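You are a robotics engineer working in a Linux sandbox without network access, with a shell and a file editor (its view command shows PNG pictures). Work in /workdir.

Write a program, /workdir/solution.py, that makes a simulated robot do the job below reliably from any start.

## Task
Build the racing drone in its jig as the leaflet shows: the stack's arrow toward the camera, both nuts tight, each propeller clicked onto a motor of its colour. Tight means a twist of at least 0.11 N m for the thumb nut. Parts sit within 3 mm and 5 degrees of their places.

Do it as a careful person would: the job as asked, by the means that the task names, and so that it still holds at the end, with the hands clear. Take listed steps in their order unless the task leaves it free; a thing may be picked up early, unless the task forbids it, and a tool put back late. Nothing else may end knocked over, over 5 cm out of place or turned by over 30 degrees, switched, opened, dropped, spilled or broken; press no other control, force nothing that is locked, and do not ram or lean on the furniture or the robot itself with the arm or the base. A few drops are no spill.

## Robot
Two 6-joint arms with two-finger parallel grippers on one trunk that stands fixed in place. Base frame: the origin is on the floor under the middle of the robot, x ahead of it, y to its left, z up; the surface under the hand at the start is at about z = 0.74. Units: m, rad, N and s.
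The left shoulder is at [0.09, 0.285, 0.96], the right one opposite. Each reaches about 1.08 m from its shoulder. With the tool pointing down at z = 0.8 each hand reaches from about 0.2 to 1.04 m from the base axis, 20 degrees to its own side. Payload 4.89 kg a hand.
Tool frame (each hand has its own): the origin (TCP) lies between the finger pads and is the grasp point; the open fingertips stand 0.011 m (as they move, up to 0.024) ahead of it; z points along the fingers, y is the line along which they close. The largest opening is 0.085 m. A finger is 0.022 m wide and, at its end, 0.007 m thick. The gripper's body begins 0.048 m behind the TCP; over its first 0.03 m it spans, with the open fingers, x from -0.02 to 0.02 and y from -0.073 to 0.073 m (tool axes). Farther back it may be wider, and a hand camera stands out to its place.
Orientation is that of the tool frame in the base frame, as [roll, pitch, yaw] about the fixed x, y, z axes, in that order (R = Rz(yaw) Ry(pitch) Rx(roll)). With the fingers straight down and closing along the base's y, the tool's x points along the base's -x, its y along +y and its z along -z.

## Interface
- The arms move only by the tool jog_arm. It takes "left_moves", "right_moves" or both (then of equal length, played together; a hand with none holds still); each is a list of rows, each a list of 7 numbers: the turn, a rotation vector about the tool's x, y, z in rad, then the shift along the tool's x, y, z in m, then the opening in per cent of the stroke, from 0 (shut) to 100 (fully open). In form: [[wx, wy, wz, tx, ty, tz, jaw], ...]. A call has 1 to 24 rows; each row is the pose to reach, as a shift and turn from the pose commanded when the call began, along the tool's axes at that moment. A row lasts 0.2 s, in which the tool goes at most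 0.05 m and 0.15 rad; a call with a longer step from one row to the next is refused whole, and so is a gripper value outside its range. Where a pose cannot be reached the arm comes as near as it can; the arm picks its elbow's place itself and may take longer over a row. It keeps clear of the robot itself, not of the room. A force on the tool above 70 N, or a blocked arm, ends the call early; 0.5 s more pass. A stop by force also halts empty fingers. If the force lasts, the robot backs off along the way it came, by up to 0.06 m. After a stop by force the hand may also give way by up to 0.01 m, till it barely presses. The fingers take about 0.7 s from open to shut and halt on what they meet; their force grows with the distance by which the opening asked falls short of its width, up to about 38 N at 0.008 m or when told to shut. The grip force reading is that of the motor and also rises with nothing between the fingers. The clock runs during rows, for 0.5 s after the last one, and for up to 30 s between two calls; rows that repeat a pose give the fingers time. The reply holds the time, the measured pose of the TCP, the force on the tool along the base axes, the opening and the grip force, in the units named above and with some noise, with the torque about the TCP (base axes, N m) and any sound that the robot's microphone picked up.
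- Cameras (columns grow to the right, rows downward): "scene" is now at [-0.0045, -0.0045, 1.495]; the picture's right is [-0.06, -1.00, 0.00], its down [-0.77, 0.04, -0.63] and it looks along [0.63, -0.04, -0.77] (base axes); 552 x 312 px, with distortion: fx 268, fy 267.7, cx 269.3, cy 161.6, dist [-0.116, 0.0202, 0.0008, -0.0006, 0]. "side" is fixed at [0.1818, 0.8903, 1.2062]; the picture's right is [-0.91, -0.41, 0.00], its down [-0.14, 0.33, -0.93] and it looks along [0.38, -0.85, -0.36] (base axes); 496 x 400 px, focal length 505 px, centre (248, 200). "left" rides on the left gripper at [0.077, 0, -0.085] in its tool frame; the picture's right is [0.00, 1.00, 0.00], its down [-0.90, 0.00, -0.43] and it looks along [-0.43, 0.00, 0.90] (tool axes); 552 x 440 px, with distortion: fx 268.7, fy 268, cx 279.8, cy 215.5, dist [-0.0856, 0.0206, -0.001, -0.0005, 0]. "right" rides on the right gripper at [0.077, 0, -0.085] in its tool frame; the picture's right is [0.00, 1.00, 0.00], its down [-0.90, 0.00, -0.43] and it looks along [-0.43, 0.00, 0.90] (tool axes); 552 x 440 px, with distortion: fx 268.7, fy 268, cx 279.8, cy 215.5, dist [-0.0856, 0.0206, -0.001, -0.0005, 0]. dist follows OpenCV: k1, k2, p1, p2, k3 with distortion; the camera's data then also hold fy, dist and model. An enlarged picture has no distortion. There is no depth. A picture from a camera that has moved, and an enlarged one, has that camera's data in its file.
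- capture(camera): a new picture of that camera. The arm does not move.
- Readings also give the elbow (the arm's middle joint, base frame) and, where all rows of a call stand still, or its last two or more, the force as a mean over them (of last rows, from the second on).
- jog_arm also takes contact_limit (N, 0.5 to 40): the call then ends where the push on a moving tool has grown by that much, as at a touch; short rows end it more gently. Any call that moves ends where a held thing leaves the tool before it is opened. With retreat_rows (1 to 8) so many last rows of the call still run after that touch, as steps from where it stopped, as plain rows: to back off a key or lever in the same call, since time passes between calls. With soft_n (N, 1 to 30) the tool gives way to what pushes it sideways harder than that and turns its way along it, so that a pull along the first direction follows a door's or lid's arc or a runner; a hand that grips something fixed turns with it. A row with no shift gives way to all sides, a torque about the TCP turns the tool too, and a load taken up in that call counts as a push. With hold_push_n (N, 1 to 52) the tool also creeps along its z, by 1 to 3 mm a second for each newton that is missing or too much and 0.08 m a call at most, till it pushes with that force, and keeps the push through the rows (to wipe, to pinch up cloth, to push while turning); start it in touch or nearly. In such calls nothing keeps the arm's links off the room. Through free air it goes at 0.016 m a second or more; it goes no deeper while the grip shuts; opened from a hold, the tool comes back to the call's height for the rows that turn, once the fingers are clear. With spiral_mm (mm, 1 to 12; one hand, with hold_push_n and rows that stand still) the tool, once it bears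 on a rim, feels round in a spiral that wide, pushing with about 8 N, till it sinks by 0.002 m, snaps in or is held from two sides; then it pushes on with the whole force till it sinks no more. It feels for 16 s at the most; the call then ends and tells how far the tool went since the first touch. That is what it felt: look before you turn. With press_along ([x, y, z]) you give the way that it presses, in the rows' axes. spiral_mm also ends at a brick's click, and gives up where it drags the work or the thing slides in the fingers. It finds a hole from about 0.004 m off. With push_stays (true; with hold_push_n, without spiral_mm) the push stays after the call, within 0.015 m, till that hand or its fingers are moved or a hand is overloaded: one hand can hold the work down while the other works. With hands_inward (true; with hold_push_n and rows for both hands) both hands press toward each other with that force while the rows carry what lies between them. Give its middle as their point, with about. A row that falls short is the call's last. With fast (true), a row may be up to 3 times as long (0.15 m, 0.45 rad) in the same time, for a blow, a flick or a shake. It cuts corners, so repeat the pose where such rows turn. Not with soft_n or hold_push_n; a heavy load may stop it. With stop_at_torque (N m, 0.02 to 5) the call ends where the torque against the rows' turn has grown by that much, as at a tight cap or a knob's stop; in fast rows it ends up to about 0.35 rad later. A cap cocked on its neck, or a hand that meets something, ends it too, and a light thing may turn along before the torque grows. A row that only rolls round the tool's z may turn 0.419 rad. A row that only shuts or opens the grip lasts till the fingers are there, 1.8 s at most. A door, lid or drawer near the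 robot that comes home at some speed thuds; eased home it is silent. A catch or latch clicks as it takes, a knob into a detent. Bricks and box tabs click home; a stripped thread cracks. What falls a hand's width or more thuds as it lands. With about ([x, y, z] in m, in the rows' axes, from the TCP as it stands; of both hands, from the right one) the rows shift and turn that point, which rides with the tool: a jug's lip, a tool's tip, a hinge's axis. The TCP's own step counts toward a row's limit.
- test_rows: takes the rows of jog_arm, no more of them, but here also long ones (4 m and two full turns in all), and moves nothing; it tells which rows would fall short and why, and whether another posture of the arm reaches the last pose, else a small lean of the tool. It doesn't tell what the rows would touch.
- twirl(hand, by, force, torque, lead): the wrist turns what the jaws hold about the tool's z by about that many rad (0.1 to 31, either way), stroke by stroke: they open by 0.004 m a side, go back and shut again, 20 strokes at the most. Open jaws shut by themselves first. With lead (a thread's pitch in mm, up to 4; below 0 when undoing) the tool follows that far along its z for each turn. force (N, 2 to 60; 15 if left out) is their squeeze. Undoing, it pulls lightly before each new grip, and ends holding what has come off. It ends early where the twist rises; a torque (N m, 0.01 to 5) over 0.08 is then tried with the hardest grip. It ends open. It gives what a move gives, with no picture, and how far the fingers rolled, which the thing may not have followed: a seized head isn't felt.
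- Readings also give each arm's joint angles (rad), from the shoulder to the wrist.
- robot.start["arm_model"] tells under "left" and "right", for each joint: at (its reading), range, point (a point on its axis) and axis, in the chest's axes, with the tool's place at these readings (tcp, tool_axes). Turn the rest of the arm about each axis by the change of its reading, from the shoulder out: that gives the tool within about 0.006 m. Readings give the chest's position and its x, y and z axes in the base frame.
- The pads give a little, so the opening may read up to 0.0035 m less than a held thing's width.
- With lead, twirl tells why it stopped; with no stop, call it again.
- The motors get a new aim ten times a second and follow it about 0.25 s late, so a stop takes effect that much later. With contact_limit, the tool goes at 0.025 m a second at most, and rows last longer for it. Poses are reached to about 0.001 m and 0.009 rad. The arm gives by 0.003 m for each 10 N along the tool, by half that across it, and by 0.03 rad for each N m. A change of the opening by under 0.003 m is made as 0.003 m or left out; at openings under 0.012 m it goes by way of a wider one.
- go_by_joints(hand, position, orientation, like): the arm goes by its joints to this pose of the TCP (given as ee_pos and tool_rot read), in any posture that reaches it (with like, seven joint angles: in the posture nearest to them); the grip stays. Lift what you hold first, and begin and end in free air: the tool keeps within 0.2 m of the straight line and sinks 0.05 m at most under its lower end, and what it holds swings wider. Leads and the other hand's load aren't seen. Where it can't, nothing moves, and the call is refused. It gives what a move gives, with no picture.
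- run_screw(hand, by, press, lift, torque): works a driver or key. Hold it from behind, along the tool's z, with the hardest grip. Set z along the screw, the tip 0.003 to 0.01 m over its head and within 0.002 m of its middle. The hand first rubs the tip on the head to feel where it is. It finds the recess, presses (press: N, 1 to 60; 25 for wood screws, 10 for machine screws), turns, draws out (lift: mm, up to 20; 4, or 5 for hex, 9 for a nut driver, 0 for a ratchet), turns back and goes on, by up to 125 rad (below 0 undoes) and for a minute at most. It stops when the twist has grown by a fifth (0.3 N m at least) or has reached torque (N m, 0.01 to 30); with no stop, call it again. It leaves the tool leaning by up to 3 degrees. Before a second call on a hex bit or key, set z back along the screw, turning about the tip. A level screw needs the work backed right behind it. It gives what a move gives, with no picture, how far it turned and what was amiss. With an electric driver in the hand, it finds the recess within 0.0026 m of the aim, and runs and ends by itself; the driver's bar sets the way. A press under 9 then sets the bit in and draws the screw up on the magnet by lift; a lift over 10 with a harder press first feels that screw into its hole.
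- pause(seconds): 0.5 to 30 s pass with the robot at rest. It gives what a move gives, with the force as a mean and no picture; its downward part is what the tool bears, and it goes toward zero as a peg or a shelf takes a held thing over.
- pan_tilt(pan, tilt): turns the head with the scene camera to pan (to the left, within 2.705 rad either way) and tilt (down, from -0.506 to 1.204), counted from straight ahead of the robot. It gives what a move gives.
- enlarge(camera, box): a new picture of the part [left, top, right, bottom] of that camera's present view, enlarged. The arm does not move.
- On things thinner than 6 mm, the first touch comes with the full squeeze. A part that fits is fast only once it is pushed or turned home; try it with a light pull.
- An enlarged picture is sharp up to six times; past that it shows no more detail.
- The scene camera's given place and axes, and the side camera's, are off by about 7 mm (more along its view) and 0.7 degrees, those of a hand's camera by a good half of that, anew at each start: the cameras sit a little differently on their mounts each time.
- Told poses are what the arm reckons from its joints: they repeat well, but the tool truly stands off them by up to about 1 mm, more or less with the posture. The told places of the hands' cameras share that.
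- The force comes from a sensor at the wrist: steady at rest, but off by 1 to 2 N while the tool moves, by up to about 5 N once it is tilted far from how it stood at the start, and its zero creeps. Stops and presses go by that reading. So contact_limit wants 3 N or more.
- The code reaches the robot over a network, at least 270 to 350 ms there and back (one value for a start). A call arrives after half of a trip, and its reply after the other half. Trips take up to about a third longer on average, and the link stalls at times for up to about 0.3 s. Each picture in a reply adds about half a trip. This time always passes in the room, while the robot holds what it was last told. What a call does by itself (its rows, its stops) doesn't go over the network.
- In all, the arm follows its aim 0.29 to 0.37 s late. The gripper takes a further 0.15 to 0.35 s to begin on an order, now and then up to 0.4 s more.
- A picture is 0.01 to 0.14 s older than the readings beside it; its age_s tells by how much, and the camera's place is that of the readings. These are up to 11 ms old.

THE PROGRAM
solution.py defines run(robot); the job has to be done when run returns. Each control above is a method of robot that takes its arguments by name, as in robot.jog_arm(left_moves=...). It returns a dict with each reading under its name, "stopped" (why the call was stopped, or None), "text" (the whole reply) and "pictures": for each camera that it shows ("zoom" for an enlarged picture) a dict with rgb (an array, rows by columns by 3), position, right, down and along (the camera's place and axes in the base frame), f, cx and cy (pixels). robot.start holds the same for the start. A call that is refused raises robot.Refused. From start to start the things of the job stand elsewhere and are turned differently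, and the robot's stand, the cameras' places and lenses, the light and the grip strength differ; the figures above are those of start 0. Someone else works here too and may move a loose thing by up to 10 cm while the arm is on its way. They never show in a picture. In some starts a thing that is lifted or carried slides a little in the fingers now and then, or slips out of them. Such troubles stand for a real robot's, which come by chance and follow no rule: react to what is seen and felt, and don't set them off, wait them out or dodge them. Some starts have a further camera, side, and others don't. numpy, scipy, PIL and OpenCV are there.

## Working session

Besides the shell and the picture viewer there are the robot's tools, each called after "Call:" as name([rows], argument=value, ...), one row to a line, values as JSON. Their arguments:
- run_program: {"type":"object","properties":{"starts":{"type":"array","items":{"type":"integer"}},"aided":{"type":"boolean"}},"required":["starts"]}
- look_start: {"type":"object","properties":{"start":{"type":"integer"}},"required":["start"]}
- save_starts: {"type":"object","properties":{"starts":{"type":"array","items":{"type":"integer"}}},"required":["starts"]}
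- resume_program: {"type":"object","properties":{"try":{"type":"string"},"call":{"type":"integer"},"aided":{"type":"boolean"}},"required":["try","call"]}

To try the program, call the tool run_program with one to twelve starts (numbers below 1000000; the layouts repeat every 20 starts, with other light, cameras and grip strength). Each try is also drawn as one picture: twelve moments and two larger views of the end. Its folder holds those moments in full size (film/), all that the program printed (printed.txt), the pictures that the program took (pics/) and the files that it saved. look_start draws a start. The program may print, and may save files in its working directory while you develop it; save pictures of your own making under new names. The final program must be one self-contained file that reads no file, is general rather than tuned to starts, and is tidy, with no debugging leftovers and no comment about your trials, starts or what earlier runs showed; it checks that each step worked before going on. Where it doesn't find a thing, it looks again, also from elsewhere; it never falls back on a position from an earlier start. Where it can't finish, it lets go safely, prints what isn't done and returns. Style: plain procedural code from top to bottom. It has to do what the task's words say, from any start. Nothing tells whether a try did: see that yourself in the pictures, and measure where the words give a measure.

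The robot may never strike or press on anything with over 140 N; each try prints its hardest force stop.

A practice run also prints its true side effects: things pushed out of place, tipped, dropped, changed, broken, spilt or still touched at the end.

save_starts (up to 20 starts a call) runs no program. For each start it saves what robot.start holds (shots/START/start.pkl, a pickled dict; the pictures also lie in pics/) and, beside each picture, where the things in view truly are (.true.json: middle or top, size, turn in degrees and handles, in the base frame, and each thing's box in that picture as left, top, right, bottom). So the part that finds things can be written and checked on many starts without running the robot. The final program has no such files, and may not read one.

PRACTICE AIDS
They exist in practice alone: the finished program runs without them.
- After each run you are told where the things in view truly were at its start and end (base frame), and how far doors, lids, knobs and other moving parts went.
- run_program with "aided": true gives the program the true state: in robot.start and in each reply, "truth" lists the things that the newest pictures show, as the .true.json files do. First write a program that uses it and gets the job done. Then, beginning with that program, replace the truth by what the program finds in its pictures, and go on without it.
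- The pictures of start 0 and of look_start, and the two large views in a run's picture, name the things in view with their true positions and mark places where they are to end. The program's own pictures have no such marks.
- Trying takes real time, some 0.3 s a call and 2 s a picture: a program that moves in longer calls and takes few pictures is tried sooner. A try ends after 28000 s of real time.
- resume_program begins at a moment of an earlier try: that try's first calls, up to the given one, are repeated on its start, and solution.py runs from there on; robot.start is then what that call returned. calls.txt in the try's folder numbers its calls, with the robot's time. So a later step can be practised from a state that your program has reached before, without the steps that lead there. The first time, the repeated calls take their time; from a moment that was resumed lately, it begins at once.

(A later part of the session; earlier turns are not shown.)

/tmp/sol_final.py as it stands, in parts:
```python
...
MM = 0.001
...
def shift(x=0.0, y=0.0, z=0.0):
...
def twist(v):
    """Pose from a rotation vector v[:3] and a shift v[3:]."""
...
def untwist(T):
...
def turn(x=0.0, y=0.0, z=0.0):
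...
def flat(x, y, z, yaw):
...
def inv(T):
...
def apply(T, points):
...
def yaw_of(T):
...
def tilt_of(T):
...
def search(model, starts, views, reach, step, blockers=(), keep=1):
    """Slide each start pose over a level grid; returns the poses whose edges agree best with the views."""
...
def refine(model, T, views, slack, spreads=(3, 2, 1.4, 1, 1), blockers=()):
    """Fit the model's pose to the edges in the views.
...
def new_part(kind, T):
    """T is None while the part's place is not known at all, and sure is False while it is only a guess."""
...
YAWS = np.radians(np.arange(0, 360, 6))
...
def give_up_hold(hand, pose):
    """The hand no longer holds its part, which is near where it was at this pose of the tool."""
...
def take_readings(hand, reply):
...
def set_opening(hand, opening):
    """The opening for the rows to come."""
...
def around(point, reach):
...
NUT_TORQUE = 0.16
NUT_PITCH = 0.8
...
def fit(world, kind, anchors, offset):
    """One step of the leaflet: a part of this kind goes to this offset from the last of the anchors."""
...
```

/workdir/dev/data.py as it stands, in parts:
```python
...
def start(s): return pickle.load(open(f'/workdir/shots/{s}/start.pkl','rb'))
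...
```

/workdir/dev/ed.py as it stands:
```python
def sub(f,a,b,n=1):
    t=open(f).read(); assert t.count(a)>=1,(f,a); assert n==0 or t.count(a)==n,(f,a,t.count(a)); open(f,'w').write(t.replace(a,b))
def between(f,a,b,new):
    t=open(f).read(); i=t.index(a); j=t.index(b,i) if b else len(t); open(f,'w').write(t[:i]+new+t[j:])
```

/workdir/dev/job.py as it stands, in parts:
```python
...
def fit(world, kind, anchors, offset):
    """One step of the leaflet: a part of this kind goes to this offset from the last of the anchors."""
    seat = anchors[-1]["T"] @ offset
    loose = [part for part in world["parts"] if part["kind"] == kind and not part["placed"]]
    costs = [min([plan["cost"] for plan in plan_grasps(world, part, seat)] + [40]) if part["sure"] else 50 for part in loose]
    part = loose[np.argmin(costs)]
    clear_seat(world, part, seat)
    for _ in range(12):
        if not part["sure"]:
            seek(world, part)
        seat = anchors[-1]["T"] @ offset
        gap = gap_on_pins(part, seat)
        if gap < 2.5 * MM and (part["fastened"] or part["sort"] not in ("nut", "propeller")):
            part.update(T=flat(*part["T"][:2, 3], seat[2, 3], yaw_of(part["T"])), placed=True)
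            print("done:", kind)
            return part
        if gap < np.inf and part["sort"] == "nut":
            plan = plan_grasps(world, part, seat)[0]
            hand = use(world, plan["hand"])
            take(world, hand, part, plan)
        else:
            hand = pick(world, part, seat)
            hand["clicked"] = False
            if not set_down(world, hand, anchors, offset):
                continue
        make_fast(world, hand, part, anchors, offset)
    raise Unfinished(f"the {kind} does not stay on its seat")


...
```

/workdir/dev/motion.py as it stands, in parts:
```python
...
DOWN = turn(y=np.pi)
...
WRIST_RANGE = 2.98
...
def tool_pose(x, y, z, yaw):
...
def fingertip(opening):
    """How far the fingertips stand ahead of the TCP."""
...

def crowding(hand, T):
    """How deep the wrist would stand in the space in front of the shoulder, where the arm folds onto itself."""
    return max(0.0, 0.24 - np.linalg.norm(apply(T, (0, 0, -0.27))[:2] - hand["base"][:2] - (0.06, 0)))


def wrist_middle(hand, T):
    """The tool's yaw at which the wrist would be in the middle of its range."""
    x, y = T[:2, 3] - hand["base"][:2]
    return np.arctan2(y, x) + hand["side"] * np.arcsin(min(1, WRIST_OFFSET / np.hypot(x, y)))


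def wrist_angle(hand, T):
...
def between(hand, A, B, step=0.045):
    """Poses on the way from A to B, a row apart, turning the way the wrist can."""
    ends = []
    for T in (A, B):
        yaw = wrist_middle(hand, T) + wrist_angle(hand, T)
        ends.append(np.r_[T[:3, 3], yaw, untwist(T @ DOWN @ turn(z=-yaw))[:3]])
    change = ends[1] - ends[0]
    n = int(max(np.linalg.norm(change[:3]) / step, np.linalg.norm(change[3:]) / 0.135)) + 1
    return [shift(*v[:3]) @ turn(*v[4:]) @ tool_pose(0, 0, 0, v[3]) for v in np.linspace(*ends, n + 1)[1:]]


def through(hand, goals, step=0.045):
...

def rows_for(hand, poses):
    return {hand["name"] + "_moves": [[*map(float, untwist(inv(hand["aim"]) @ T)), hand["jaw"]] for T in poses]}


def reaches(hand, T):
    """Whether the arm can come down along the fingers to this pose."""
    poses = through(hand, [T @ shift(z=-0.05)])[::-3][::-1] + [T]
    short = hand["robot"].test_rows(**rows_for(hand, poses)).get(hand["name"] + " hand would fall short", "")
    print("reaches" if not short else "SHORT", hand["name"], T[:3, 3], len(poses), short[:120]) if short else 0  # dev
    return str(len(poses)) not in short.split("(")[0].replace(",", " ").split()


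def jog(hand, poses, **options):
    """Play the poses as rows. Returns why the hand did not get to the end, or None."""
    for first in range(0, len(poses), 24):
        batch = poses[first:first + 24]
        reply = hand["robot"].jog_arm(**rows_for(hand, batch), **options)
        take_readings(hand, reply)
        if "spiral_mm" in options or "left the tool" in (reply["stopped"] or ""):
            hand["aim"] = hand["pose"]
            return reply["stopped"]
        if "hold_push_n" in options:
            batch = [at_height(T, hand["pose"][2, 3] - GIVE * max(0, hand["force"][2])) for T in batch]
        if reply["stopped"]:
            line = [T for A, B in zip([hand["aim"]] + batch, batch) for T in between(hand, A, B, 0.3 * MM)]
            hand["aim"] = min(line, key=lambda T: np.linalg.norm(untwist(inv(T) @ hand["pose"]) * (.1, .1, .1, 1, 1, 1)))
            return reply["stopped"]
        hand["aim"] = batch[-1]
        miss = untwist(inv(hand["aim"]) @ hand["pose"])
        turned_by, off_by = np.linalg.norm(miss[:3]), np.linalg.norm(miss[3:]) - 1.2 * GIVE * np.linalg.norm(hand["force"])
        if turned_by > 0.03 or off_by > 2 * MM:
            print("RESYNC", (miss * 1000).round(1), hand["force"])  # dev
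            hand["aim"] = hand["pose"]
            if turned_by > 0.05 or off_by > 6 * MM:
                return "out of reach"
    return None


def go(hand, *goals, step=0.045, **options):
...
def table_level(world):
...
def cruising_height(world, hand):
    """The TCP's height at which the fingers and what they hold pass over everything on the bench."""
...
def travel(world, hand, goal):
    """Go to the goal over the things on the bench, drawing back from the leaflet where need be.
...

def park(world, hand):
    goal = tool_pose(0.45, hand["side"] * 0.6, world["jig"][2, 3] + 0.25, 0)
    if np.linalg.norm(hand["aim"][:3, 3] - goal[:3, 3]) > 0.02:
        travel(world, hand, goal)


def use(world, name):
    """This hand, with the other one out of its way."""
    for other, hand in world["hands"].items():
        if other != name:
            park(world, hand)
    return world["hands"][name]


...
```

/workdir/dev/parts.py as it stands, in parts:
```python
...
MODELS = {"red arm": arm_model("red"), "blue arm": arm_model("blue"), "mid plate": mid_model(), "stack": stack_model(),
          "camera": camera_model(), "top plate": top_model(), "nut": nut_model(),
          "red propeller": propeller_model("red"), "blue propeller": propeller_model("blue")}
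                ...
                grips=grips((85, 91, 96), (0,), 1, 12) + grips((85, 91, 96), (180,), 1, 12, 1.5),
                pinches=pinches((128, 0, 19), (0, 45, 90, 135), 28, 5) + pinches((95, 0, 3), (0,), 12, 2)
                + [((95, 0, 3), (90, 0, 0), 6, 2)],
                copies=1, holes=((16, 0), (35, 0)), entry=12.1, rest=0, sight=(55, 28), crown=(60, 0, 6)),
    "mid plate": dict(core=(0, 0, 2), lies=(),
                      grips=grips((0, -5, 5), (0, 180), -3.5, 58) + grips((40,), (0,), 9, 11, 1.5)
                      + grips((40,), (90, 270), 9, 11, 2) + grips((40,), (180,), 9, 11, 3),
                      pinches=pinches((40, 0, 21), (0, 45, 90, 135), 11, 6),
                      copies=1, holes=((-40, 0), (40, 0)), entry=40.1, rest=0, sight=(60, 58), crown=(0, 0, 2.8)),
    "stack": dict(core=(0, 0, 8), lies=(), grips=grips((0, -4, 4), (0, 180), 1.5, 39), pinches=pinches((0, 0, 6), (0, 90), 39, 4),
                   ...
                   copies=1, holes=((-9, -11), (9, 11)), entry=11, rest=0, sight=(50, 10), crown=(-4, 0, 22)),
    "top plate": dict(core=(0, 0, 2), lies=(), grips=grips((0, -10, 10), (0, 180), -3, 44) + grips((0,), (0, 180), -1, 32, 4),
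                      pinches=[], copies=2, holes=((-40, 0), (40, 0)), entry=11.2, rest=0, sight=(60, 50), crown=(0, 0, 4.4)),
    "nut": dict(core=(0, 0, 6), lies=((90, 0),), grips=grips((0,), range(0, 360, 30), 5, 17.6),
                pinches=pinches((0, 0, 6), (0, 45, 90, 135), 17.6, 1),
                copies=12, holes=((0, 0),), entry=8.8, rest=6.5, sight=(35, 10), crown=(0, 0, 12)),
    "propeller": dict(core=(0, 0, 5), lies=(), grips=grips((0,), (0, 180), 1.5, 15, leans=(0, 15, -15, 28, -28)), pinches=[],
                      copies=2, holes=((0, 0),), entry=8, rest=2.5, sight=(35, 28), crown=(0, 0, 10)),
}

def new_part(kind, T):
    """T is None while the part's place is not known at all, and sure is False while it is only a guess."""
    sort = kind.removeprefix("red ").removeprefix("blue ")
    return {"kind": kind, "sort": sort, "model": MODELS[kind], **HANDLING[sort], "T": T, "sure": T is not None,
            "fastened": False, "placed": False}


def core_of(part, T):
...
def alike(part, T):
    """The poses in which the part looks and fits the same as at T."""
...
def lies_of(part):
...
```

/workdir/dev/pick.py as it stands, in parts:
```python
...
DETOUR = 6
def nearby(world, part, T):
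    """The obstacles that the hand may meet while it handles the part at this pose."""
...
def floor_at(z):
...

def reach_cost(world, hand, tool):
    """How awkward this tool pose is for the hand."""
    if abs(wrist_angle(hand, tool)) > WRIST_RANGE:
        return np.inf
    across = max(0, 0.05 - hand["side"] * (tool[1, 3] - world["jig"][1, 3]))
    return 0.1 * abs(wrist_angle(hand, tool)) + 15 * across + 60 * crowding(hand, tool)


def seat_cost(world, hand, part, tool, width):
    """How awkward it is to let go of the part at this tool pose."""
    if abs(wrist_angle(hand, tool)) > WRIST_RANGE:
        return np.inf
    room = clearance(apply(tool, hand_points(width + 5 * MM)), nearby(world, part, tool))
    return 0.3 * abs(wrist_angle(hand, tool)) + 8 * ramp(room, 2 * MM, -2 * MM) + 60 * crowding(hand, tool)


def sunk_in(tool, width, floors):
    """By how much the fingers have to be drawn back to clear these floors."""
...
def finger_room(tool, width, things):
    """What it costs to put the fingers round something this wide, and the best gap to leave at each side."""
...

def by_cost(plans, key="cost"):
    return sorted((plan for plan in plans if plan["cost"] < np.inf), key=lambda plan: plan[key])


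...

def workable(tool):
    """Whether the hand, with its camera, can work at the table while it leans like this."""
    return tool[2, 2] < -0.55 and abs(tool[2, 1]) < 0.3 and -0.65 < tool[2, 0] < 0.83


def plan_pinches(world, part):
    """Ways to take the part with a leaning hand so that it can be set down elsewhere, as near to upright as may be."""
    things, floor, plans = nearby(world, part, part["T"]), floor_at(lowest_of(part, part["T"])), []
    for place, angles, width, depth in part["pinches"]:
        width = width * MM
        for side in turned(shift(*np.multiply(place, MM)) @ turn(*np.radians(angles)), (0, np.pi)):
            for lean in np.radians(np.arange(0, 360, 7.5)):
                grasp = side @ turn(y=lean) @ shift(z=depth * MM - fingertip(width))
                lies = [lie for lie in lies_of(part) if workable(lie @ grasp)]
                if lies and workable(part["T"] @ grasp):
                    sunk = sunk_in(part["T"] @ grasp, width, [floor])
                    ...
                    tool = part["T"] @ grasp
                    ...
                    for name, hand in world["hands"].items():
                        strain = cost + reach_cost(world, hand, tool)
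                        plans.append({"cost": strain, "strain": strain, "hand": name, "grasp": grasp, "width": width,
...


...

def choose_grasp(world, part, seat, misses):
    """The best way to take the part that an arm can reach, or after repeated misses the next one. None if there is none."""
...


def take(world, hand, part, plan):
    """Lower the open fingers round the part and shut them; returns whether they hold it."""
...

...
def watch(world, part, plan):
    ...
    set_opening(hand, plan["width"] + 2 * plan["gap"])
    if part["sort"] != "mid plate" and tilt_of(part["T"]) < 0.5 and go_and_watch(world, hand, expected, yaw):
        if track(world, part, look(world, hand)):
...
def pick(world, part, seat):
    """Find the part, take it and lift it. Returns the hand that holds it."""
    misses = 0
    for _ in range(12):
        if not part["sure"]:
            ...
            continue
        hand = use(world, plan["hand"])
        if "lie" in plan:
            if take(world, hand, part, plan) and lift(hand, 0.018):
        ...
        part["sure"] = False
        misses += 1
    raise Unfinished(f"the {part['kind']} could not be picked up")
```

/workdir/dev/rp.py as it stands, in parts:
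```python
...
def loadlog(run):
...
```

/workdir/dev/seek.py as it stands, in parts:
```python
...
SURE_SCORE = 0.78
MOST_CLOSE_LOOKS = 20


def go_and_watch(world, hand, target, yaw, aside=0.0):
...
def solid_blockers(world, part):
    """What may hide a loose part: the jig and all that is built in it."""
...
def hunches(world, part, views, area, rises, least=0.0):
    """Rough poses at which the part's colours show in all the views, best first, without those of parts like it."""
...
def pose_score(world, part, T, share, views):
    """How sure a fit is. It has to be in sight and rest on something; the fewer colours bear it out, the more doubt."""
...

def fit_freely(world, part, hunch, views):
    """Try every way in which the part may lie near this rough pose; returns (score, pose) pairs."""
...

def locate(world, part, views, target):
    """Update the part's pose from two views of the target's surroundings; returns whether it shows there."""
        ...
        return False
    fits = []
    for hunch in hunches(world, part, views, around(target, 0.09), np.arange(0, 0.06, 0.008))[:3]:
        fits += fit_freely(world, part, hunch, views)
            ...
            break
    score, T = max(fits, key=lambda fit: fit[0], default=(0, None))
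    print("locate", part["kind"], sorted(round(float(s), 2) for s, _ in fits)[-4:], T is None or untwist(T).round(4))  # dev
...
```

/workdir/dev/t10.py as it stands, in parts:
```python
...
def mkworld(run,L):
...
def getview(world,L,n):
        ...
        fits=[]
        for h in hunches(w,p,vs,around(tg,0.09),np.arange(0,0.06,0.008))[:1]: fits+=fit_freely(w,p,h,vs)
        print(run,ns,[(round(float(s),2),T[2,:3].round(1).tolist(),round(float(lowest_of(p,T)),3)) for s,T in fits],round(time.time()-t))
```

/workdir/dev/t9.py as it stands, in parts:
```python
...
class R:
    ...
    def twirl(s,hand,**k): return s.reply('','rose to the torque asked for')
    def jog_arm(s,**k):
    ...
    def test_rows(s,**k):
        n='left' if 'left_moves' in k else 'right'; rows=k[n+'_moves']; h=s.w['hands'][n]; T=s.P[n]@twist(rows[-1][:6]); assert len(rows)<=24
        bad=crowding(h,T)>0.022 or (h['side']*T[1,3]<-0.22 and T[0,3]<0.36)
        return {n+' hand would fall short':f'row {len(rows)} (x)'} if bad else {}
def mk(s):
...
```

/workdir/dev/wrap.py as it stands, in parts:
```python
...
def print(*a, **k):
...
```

```bash
cd /workdir/dev; rm -rf ../bak2; mkdir ../bak2; cp *.py ../bak2; python3 - <<'E'
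from ed import *
between('motion.py','def crowding(','def wrist_middle(','''def crowding(hand, T):
    """How deep the wrist would stand in the space in front of a shoulder, where the arm meets itself or the other one."""
    wrist, (x, y) = apply(T, (0, 0, -0.27))[:2], hand["base"][:2]
    return max(0.0, 0.24 - np.linalg.norm(wrist - (x + 0.06, y)), 2 * (0.28 - np.linalg.norm(wrist - (x, -y))))


''')
sub('motion.py','/ 0.135)) + 1','/ 0.13)) + 1')
between('motion.py','def rows_for(','def jog(','''def rows_for(hand, poses):
    """The poses as rows, whose turns may add up to more than half a turn."""
    rows, last = [], np.zeros(3)
    for T in poses:
        row = untwist(inv(hand["aim"]) @ T)
        other_way = row[:3] * (1 - 2 * np.pi / (np.linalg.norm(row[:3]) + 1e-9))
        last = min(row[:3], other_way, key=lambda v: np.linalg.norm(v - last))
        rows.append([*map(float, last), *map(float, row[3:]), hand["jaw"]])
    return {hand["name"] + "_moves": rows}


def reaches(hand, T):
    """Whether the arm can come down along the fingers to this pose."""
    poses = through(hand, [T @ shift(z=-0.05)])[::-3][::-1] + [T]
    short = hand["robot"].test_rows(**rows_for(hand, poses)).get(hand["name"] + " hand would fall short", "")
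    print("reaches" if not short else "SHORT", hand["name"], T[:3, 3], len(poses), short[:120]) if short else 0  # dev
    return not {str(len(poses) - 1), str(len(poses))} & set(short.split("(")[0].replace(",", " ").split())


''')
between('motion.py','def park(','def use(','''def park(world, hand):
    """Move the hand out to its own side. If the other arm bars the way up, it first draws away level."""
    goal = tool_pose(0.45, hand["side"] * 0.6, world["jig"][2, 3] + 0.25, 0)
    if np.linalg.norm(hand["aim"][:3, 3] - goal[:3, 3]) > 0.02 and travel(world, hand, goal):
        if hand["aim"][2, 3] > cruising_height(world, hand) - 0.02:
            go(hand, shift(0.04, hand["side"] * 0.06) @ hand["aim"], step=0.01, contact_limit=6)
        travel(world, hand, goal)


''')
between('pick.py','def reach_cost(','def seat_cost(','''def reach_cost(world, hand, part, tool):
    """How awkward this tool pose is for the hand, the more so where a like grip on the part has failed."""
    if abs(wrist_angle(hand, tool)) > WRIST_RANGE:
        return np.inf
    across = max(0, 0.05 - hand["side"] * (tool[1, 3] - world["jig"][1, 3]))
    failures = sum(np.linalg.norm(T[:2, 3] - tool[:2, 3]) < 0.012 and abs(T[:3, 1] @ tool[:3, 1]) > 0.92 for T in part["misses"])
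    return 0.1 * abs(wrist_angle(hand, tool)) + 15 * across + 60 * crowding(hand, tool) + 2 * failures ** 2


''')
between('pick.py','def by_cost(','def workable(','''def by_cost(plans):
    return sorted((plan for plan in plans if plan["cost"] < np.inf), key=lambda plan: plan["cost"])


def plan_grasps(world, part, seat):
    """Ways to take the part from its upper side, best first.

    Those that don't suit the seat get a lie: they are detours by way of a free place on the table.
    """
    things, plans = nearby(world, part, part["T"]) + [floor_at(table_level(world) - 3 * MM)], []
    for x, yaw, lean, tip, width, liking in part["grips"]:
        width, lean = width * MM, np.radians(lean)
        grasp = (flat(x * MM, 0, (tip + 10 * abs(np.sin(lean))) * MM, np.radians(yaw)) @ turn(y=lean)
                 @ DOWN @ shift(z=-fingertip(width)))
        tool = part["T"] @ grasp
        sunk = sunk_in(tool, width, things + [floor_at(table_level(world))]) if tip < 0 else 0
        cramp, gap = finger_room(tool @ shift(z=-sunk - 2.5 * MM * (sunk > 0)), width, things)
        cramp += 3 * (sunk > 1.5 * MM) + 10 * (sunk > max(1.5, 1.3 - tip) * MM)
        for name, hand in world["hands"].items():
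            seating = liking + min(seat_cost(world, hand, part, T @ grasp, width)
                                   for T in alike(part, seat)[::part["copies"] // 4 or 1])
            plans.append({"cost": cramp + reach_cost(world, hand, part, tool) + 0.1 * liking, "seating": seating,
                          "hand": name, "grasp": grasp, "width": width, "gap": gap, "tip": tip})
    best = {name: min(plan["seating"] for plan in plans if plan["hand"] == name) for name in world["hands"]}
    for plan in plans:
        plan["cost"] += min(plan["seating"], best[plan["hand"]] + DETOUR) - min(best.values())
        if plan["seating"] > best[plan["hand"]] + DETOUR:
            plan["lie"] = np.eye(4)
    return by_cost(plans)


''')
between('pick.py','''                        strain = cost + reach_cost''','def take(','''                        plans.append({"cost": cost + reach_cost(world, hand, part, tool), "hand": name, "grasp": grasp,
                                      "width": width, "gap": gap, "tip": 2, "lie": lie})
    return plans


def ways_to_take(world, part, seat):
    """All plans in the order of their liking."""
    plans = plan_grasps(world, part, seat) if tilt_of(part["T"]) < (0.5 if part["lies"] else 1.1) else []
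    yield from (plan for plan in plans if plan["cost"] < DETOUR)
    yield from by_cost([plan for plan in plans if plan["cost"] >= DETOUR] + plan_pinches(world, part))


def choose_grasp(world, part, seat):
    """The best way to take the part that an arm can reach, or None."""
    for _, plan in zip(range(80), ways_to_take(world, part, seat)):
        if reaches(use(world, plan["hand"]), part["T"] @ plan["grasp"]):
            return plan
    return None


''')
sub('pick.py','choose_grasp(world, part, seat, misses)','choose_grasp(world, part, seat)',2)
sub('pick.py','''    misses = 0
''','')
sub('pick.py','''        hand = use(world, plan["hand"])
        if "lie" in plan:''','''        hand, tool = use(world, plan["hand"]), part["T"] @ plan["grasp"]
        if "lie" in plan:''')
sub('pick.py','''        misses += 1
''','''        part["misses"].append(tool)
''')
sub('parts.py','"fastened": False, "placed": False}','"misses": [], "fastened": False, "placed": False}')
sub('job.py','''            plan = plan_grasps(world, part, seat)[0]
''','''            plan = plan_grasps(world, part, seat)[0]
''')
# more grips
sub('parts.py','''+ pinches((95, 0, 3), (0,), 12, 2)
                + [((95, 0, 3), (90, 0, 0), 6, 2)],''','''+ pinches((95, 0, 3), (0,), 12, 2)
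                + pinches((66, 0, 3), (0,), 12, 2) + pinches((30, 0, 3), (0,), 15, 2)
                + [((x, 0, 3), (90, 0, 0), 6, 2) for x in (95, 60)],''')
sub('parts.py','''grips((40,), (180,), 9, 11, 3),
                      pinches=pinches((40, 0, 21), (0, 45, 90, 135), 11, 6),''','''grips((40,), (180,), 9, 11, 3)
                      + grips((20, -20, 36, -36, 52), (0, 180), -3.5, 58, 7),
                      pinches=pinches((40, 0, 21), (0, 45, 90, 135), 11, 6) + pinches((-40, 0, 23), (0,), 11, 5),''')
sub('parts.py','''"top plate": dict(core=(0, 0, 2), lies=(), grips=grips((0, -10, 10), (0, 180), -3, 44) + grips((0,), (0, 180), -1, 32, 4),''','''"top plate": dict(core=(0, 0, 2), lies=(),
                      grips=grips((0, -10, 10), (0, 180), -3, 44) + grips((0,), (0, 180), -1, 32, 5)
                      + [way for side in (1, -1) for yaw, cost in ((90 - 90 * side, 2), (90 + 90 * side, 4))
                         for way in grips(side * np.array([24, 38, 52]), (yaw,), -3, 44, cost)],''')
sub('parts.py','''"propeller": dict(core=(0, 0, 5), lies=(), grips=grips((0,), (0, 180), 1.5, 15, leans=(0, 15, -15, 28, -28)), pinches=[],
                      copies=2,''','''"propeller": dict(core=(0, 0, 5), lies=(),
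                      grips=grips((0,), (0, 180), 1.5, 15, leans=(0, 15, -15, 28, -28)) + grips((32, -32), (0, 180), 1.5, 14, 15),
                      pinches=[], copies=2,''')
# steeper tilts
between('seek.py','def fit_freely(','def locate(','''def fit_freely(world, part, hunch, views, tilts):
    """Try every way in which the part may lie near this rough pose, tilted by these rolls and pitches.

    Returns (score, pose) pairs.
    """
    model, blockers, fits = part["model"], solid_blockers(world, part), []
    to_core, eye = shift(*np.multiply(part["core"], -MM)), views[0]["T"][:3, 3]
    slack = (0.1, 0.1, 0.1, 0.005, 0.005, 0.005)
    yaws = YAWS[::2] if part["sort"] in ("camera", "nut", "stack") else np.arange(-0.4, 0.41, 0.05)
    for lie in lies_of(part):
        for tilt in tilts:
            starts = [flat(*core_of(part, hunch), yaw_of(hunch) + yaw) @ turn(*tilt) @ lie @ to_core for yaw in yaws]
            for T in search(model, starts, views[:1], 8 * MM, 1.6 * MM, blockers, keep=2 if len(tilts) == 1 else 1):
                centre = core_of(part, T)
                starts = [shift(*centre + (eye - centre) * rise / (eye - centre)[2]) @ turn(roll, pitch) @ shift(*-centre) @ T
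                          for rise in np.arange(-9, 10, 3) * MM for roll in (0, -0.16, 0.16) for pitch in (0, -0.16, 0.16)]
                fits += [refine(model, S, views, slack, blockers=blockers)
                         for S in search(model, starts, views, 3 * MM, 1.5 * MM, blockers, keep=2)]
    fits.sort(key=lambda fit: -pose_score(world, part, *fit, views))
    best = [refine(model, T, views, slack, blockers=blockers) for T, _ in fits[:4]]
    return [(pose_score(world, part, T, share, views), T) for T, share in best]


''')
between('seek.py','''    fits = []
    for hunch in hunches(''','''    score, T = max(fits''','''    fits, rough = [], hunches(world, part, views, around(target, 0.09), np.arange(0, 0.06, 0.008))
    for hunch, tilts in [(T, [(0, 0)]) for T in rough[:3]] + [(T, STEEP) for T in rough[:1 if part["lies"] else 2]]:
        fits += fit_freely(world, part, hunch, views, tilts)
        if max(score for score, _ in fits) > (0.86 if len(fits) < 12 else SURE_SCORE):
            break
''')
sub('seek.py','MOST_CLOSE_LOOKS = 20\n','MOST_CLOSE_LOOKS = 20\nSTEEP = [(0.45, 0), (-0.45, 0), (0, 0.45), (0, -0.45), (0.85, 0), (-0.85, 0)]\n')
sub('t10.py','fit_freely(w,p,h,vs)','fit_freely(w,p,h,vs,[(0,0)])')
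sub('t9.py',"bad=crowding(h,T)>0.022","bad=crowding(h,T)>0.05 or 0.24-np.linalg.norm(apply(T,(0,0,-0.27))[:2]-h['base'][:2]-(0.06,0))>0.022")
E
cat > t11.py <<'E'
from t9 import *
r,w=mk(12); b=w['parts'][0]
def put(kind,T):
    p=[p for p in w['parts'] if p['kind']==kind and not p['placed']][0]; p.update(T=T,placed=True)
for c,y in (("blue", -135), ("red", -45), ("blue", 45), ("red", 135)): put(c+' arm',b['T']@flat(0,0,0.0029,np.radians(y)))
put('mid plate',b['T']@shift(z=0.0089)); put('stack',b['T']@shift(z=0.0117)); put('camera',b['T']@shift(-0.0596,0,0.0117))
p=[p for p in w['parts'] if p['kind']=='top plate'][0]; p['T']=twist([-0.0636,0.084,0.1624,0.5398,-0.1361,0.7605])
t=time.time()
for pl in plan_grasps(w,p,b['T']@shift(z=0.0378))[:8]: print(round(pl['cost'],1),pl['hand'],untwist(pl['grasp']@DOWN),pl['gap'],'lie' in pl)
print(time.time()-t)
E
python3 t11.py; (python3 t9.py n 0 13 15 19 > /tmp/a.txt 2>&1 &  python3 t9.py n 1 12 14 8; wait; cat /tmp/a.txt)
```

```text
6.0 right [ 0.    -0.     0.     0.052  0.     0.019] 0.005 False
7.4 left [ 0.    -0.     0.     0.052  0.     0.019] 0.005 False
9.6 left [ 0.    -0.     3.142 -0.052 -0.     0.019] 0.0035 False
9.8 left [ 0.    -0.     3.142  0.052 -0.     0.019] 0.005 False
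9.9 right [ 0.    -0.     0.    -0.052  0.     0.019] 0.0035 False
10.1 right [ 0.    -0.     0.    -0.     0.     0.019] 0.005 False
11.0 right [ 0.    -0.     0.    -0.01   0.     0.019] 0.005 False
11.7 left [ 0.    -0.     0.    -0.052  0.     0.019] 0.0035 False
1.332467794418335
1 blu:l0 mid:r0 aside[-0.04  -0.383]c18 red:l0 blu:l1 red:l1 mid:r2S sta:l0 cam:l0 top:r0 nut:r0 nut:l6L0^7 aside[-0.14  0.26]c87 nut:l0 blu:r0 red:r1 red:r0 blu:r0 cpu 32 sim 479 225 worst 7 ('put_aside', 'mid plate')
12 blu:l0 red:l0 blu:l1 red:l1 mid:r0 sta:l0 cam:l0 top:r0 nut:l0 nut:l0 blu:r0 red:r0 red:r2^15 blu:r0 cpu 27 sim 421 204 worst 8 ('press', None)
14 blu:l0 red:l0 blu:l0 red:l1 mid:r0 sta:l0 cam:l0 top:r0 nut:l0 nut:r6L0^15 aside[-0.1  -0.36]c15 nut:r0 blu:r0 red:r1 red:r1 blu:r0 cpu 32 sim 440 211 worst 8 ('press', None)
8 blu:l0 mid:l1S aside[-0.1    0.317]c36 red:l0 blu:l0 red:l1 mid:l2S sta:l0 cam:l0 top:r0 nut:r0 nut:r0 blu:r0 red:r1 red:r0 blu:r0 cpu 28 sim 423 208 worst 7 ('take', None)
0 blu:l0 red:l0 blu:l1 red:l0 mid:r0g4 sta:l0 cam:l0 top:r0 nut:r0 nut:l0 blu:r0 red:r0 red:r0 blu:r0 cpu 29 sim 433 205 worst 8 ('press', None)
13 mid:r1g4 aside[ 0.021 -0.417]c28 blu:l0 red:l0 blu:l1 red:l1 mid:r2S sta:l0 cam:l0 top:r0 nut:r0 nut:r6L0^15 aside[-0.06 -0.2 ]c9 nut:r0 blu:r0 red:r2^15 red:r3^28 blu:r0 cpu 31 sim 461 220 worst 8 ('put_aside', 'nut')
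15 red:r0 aside[-0.14  -0.321]c19 blu:l0 red:l0 blu:l0 red:l1 mid:r2S sta:l0 cam:l0 top:r0 nut:l0 nut:l0 blu:r0 red:r0 red:r3 blu:r0 cpu 30 sim 434 212 worst 8 ('press', None)
19 blu:l0 red:l0 blu:l0 red:l6L0^15 aside[-0.054  0.313]c37 red:l1 mid:r0 sta:l0 cam:l0 top:r0 nut:l0 nut:r0 blu:r0 red:r0 red:r1 blu:r0 cpu 33 sim 437 213 worst 8 ('press', None)
```

```bash
cd /workdir/dev; python3 - <<'E'
from ed import *
between('seek.py','''    fits, rough = [], hunches(''','''    print("locate"''','''    fits, rough = [(0, None)], hunches(world, part, views, around(target, 0.09), np.arange(0, 0.06, 0.008))
    for tilts, most, low, high in (([(0, 0)], 3, 0, 0.86), (STEEP, 2, 0.45, SURE_SCORE)):
        for hunch in rough[:most]:
            if low <= max(score for score, _ in fits) < high:
                fits += fit_freely(world, part, hunch, views, tilts)
    score, T = max(fits, key=lambda fit: fit[0])
''')
E
cat > x_drop.py <<'E'

# ---- practice only: open the fingers on the way, to exercise the recovery
import sys as _sys
_rng = [None]
_jog = jog
_CHANCE = {"arm": 0.3, "mid plate": 0.6, "stack": 0.6, "camera": 0.6, "top plate": 0.8, "nut": 0.5, "propeller": 0.45}
def jog(hand, poses, **o):
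    f = _sys._getframe(1)
    if hand["held"] and f.f_code.co_name == "travel" and f.f_back.f_code.co_name in ("sight_seat", "line_up"):
        part = hand["held"]
        if _rng[0] is None: _rng[0] = np.random.default_rng(int(abs(hand["robot"].start["left_ee_pos"][0]) * 1e4 + hand["robot"].start["pictures"]["scene"]["f"] * 100))
        rng = _rng[0]
        if "drop" not in part:
            part["drop"] = rng.choice(["sight_seat", "line_up"], p=[0.75, 0.25]) if rng.random() < _CHANCE[part["sort"]] else None
        if part["drop"] == f.f_back.f_code.co_name:
            part["drop"] = None
            k = int(rng.integers(len(poses) // 4, len(poses)))
            if k > 2 and _jog(hand, poses[:k - 2]): return "stopped"
            if not hand["held"]: return "stopped"
            last = poses[max(0, k - 2):k + 2]
            rows = rows_for(hand, last)
            set_opening(hand, hand["opening"] + 0.012)
            for r in list(rows.values())[0][1:] or list(rows.values())[0]: r[6] = hand["jaw"]
            give_up_hold(hand, last[-1])
            take_readings(hand, hand["robot"].jog_arm(**rows)); hand["aim"] = hand["pose"]
            print("DROPPED", part["kind"], f.f_back.f_code.co_name, hand["pose"][:3, 3] - f.f_locals["world"]["jig"][:3, 3])
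            return "the held thing left the tool"
    return _jog(hand, poses, **o)
def tighten(hand):
    jog(hand, [hand["aim"]] * 2, hold_push_n=8, spiral_mm=3)
    if not hand["held"]: return False
    give_up_hold(hand, hand["pose"])
    take_readings(hand, hand["robot"].twirl(hand=hand["name"], by=6, force=15, torque=NUT_TORQUE, lead=NUT_PITCH))
    hand["aim"] = hand["pose"]; set_opening(hand, hand["opening"])
    return True
_gap = gap_on_pins
def gap_on_pins(part, seat):
    return _gap(part, seat) - 7 * MM * (part["sort"] == "nut" and part["fastened"])
E
python3 build.py x_drop.py; python3 - <<'E'
import sys; sys.argv=['x']
from t10 import *
run='013_start12'; L=loadlog(run); w=mkworld(run,L)
vs=[getview(w,L,n) for n in (211,213)]; p=new_part('top plate',None); w['parts']=[p]; t=time.time()
print(locate(w,p,vs,np.array([0.54,-0.136,0.76])),untwist(p['T']),time.time()-t)
t=time.time(); h=hunches(w,p,vs,around([0.54,-0.136],0.09),np.arange(0,0.06,0.008))
print([(round(float(s),2),untwist(T).round(3)) for s,T in fit_freely(w,p,h[0],vs,STEEP)],time.time()-t)
E
```

```text
True [-0.1247 -0.0946 -2.9741  0.5397 -0.1362  0.7605] 3.5443334579467773
[(0.34, array([-0.425, -1.007,  2.102,  0.553, -0.098,  0.761])), (0.33, array([-0.412, -0.998,  2.124,  0.55 , -0.097,  0.765])), (0.34, array([ 0.62 ,  0.988,  2.097,  0.547, -0.112,  0.772])), (0.33, array([ 0.032,  0.516,  1.972,  0.536, -0.103,  0.761]))] 3.121988296508789
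```

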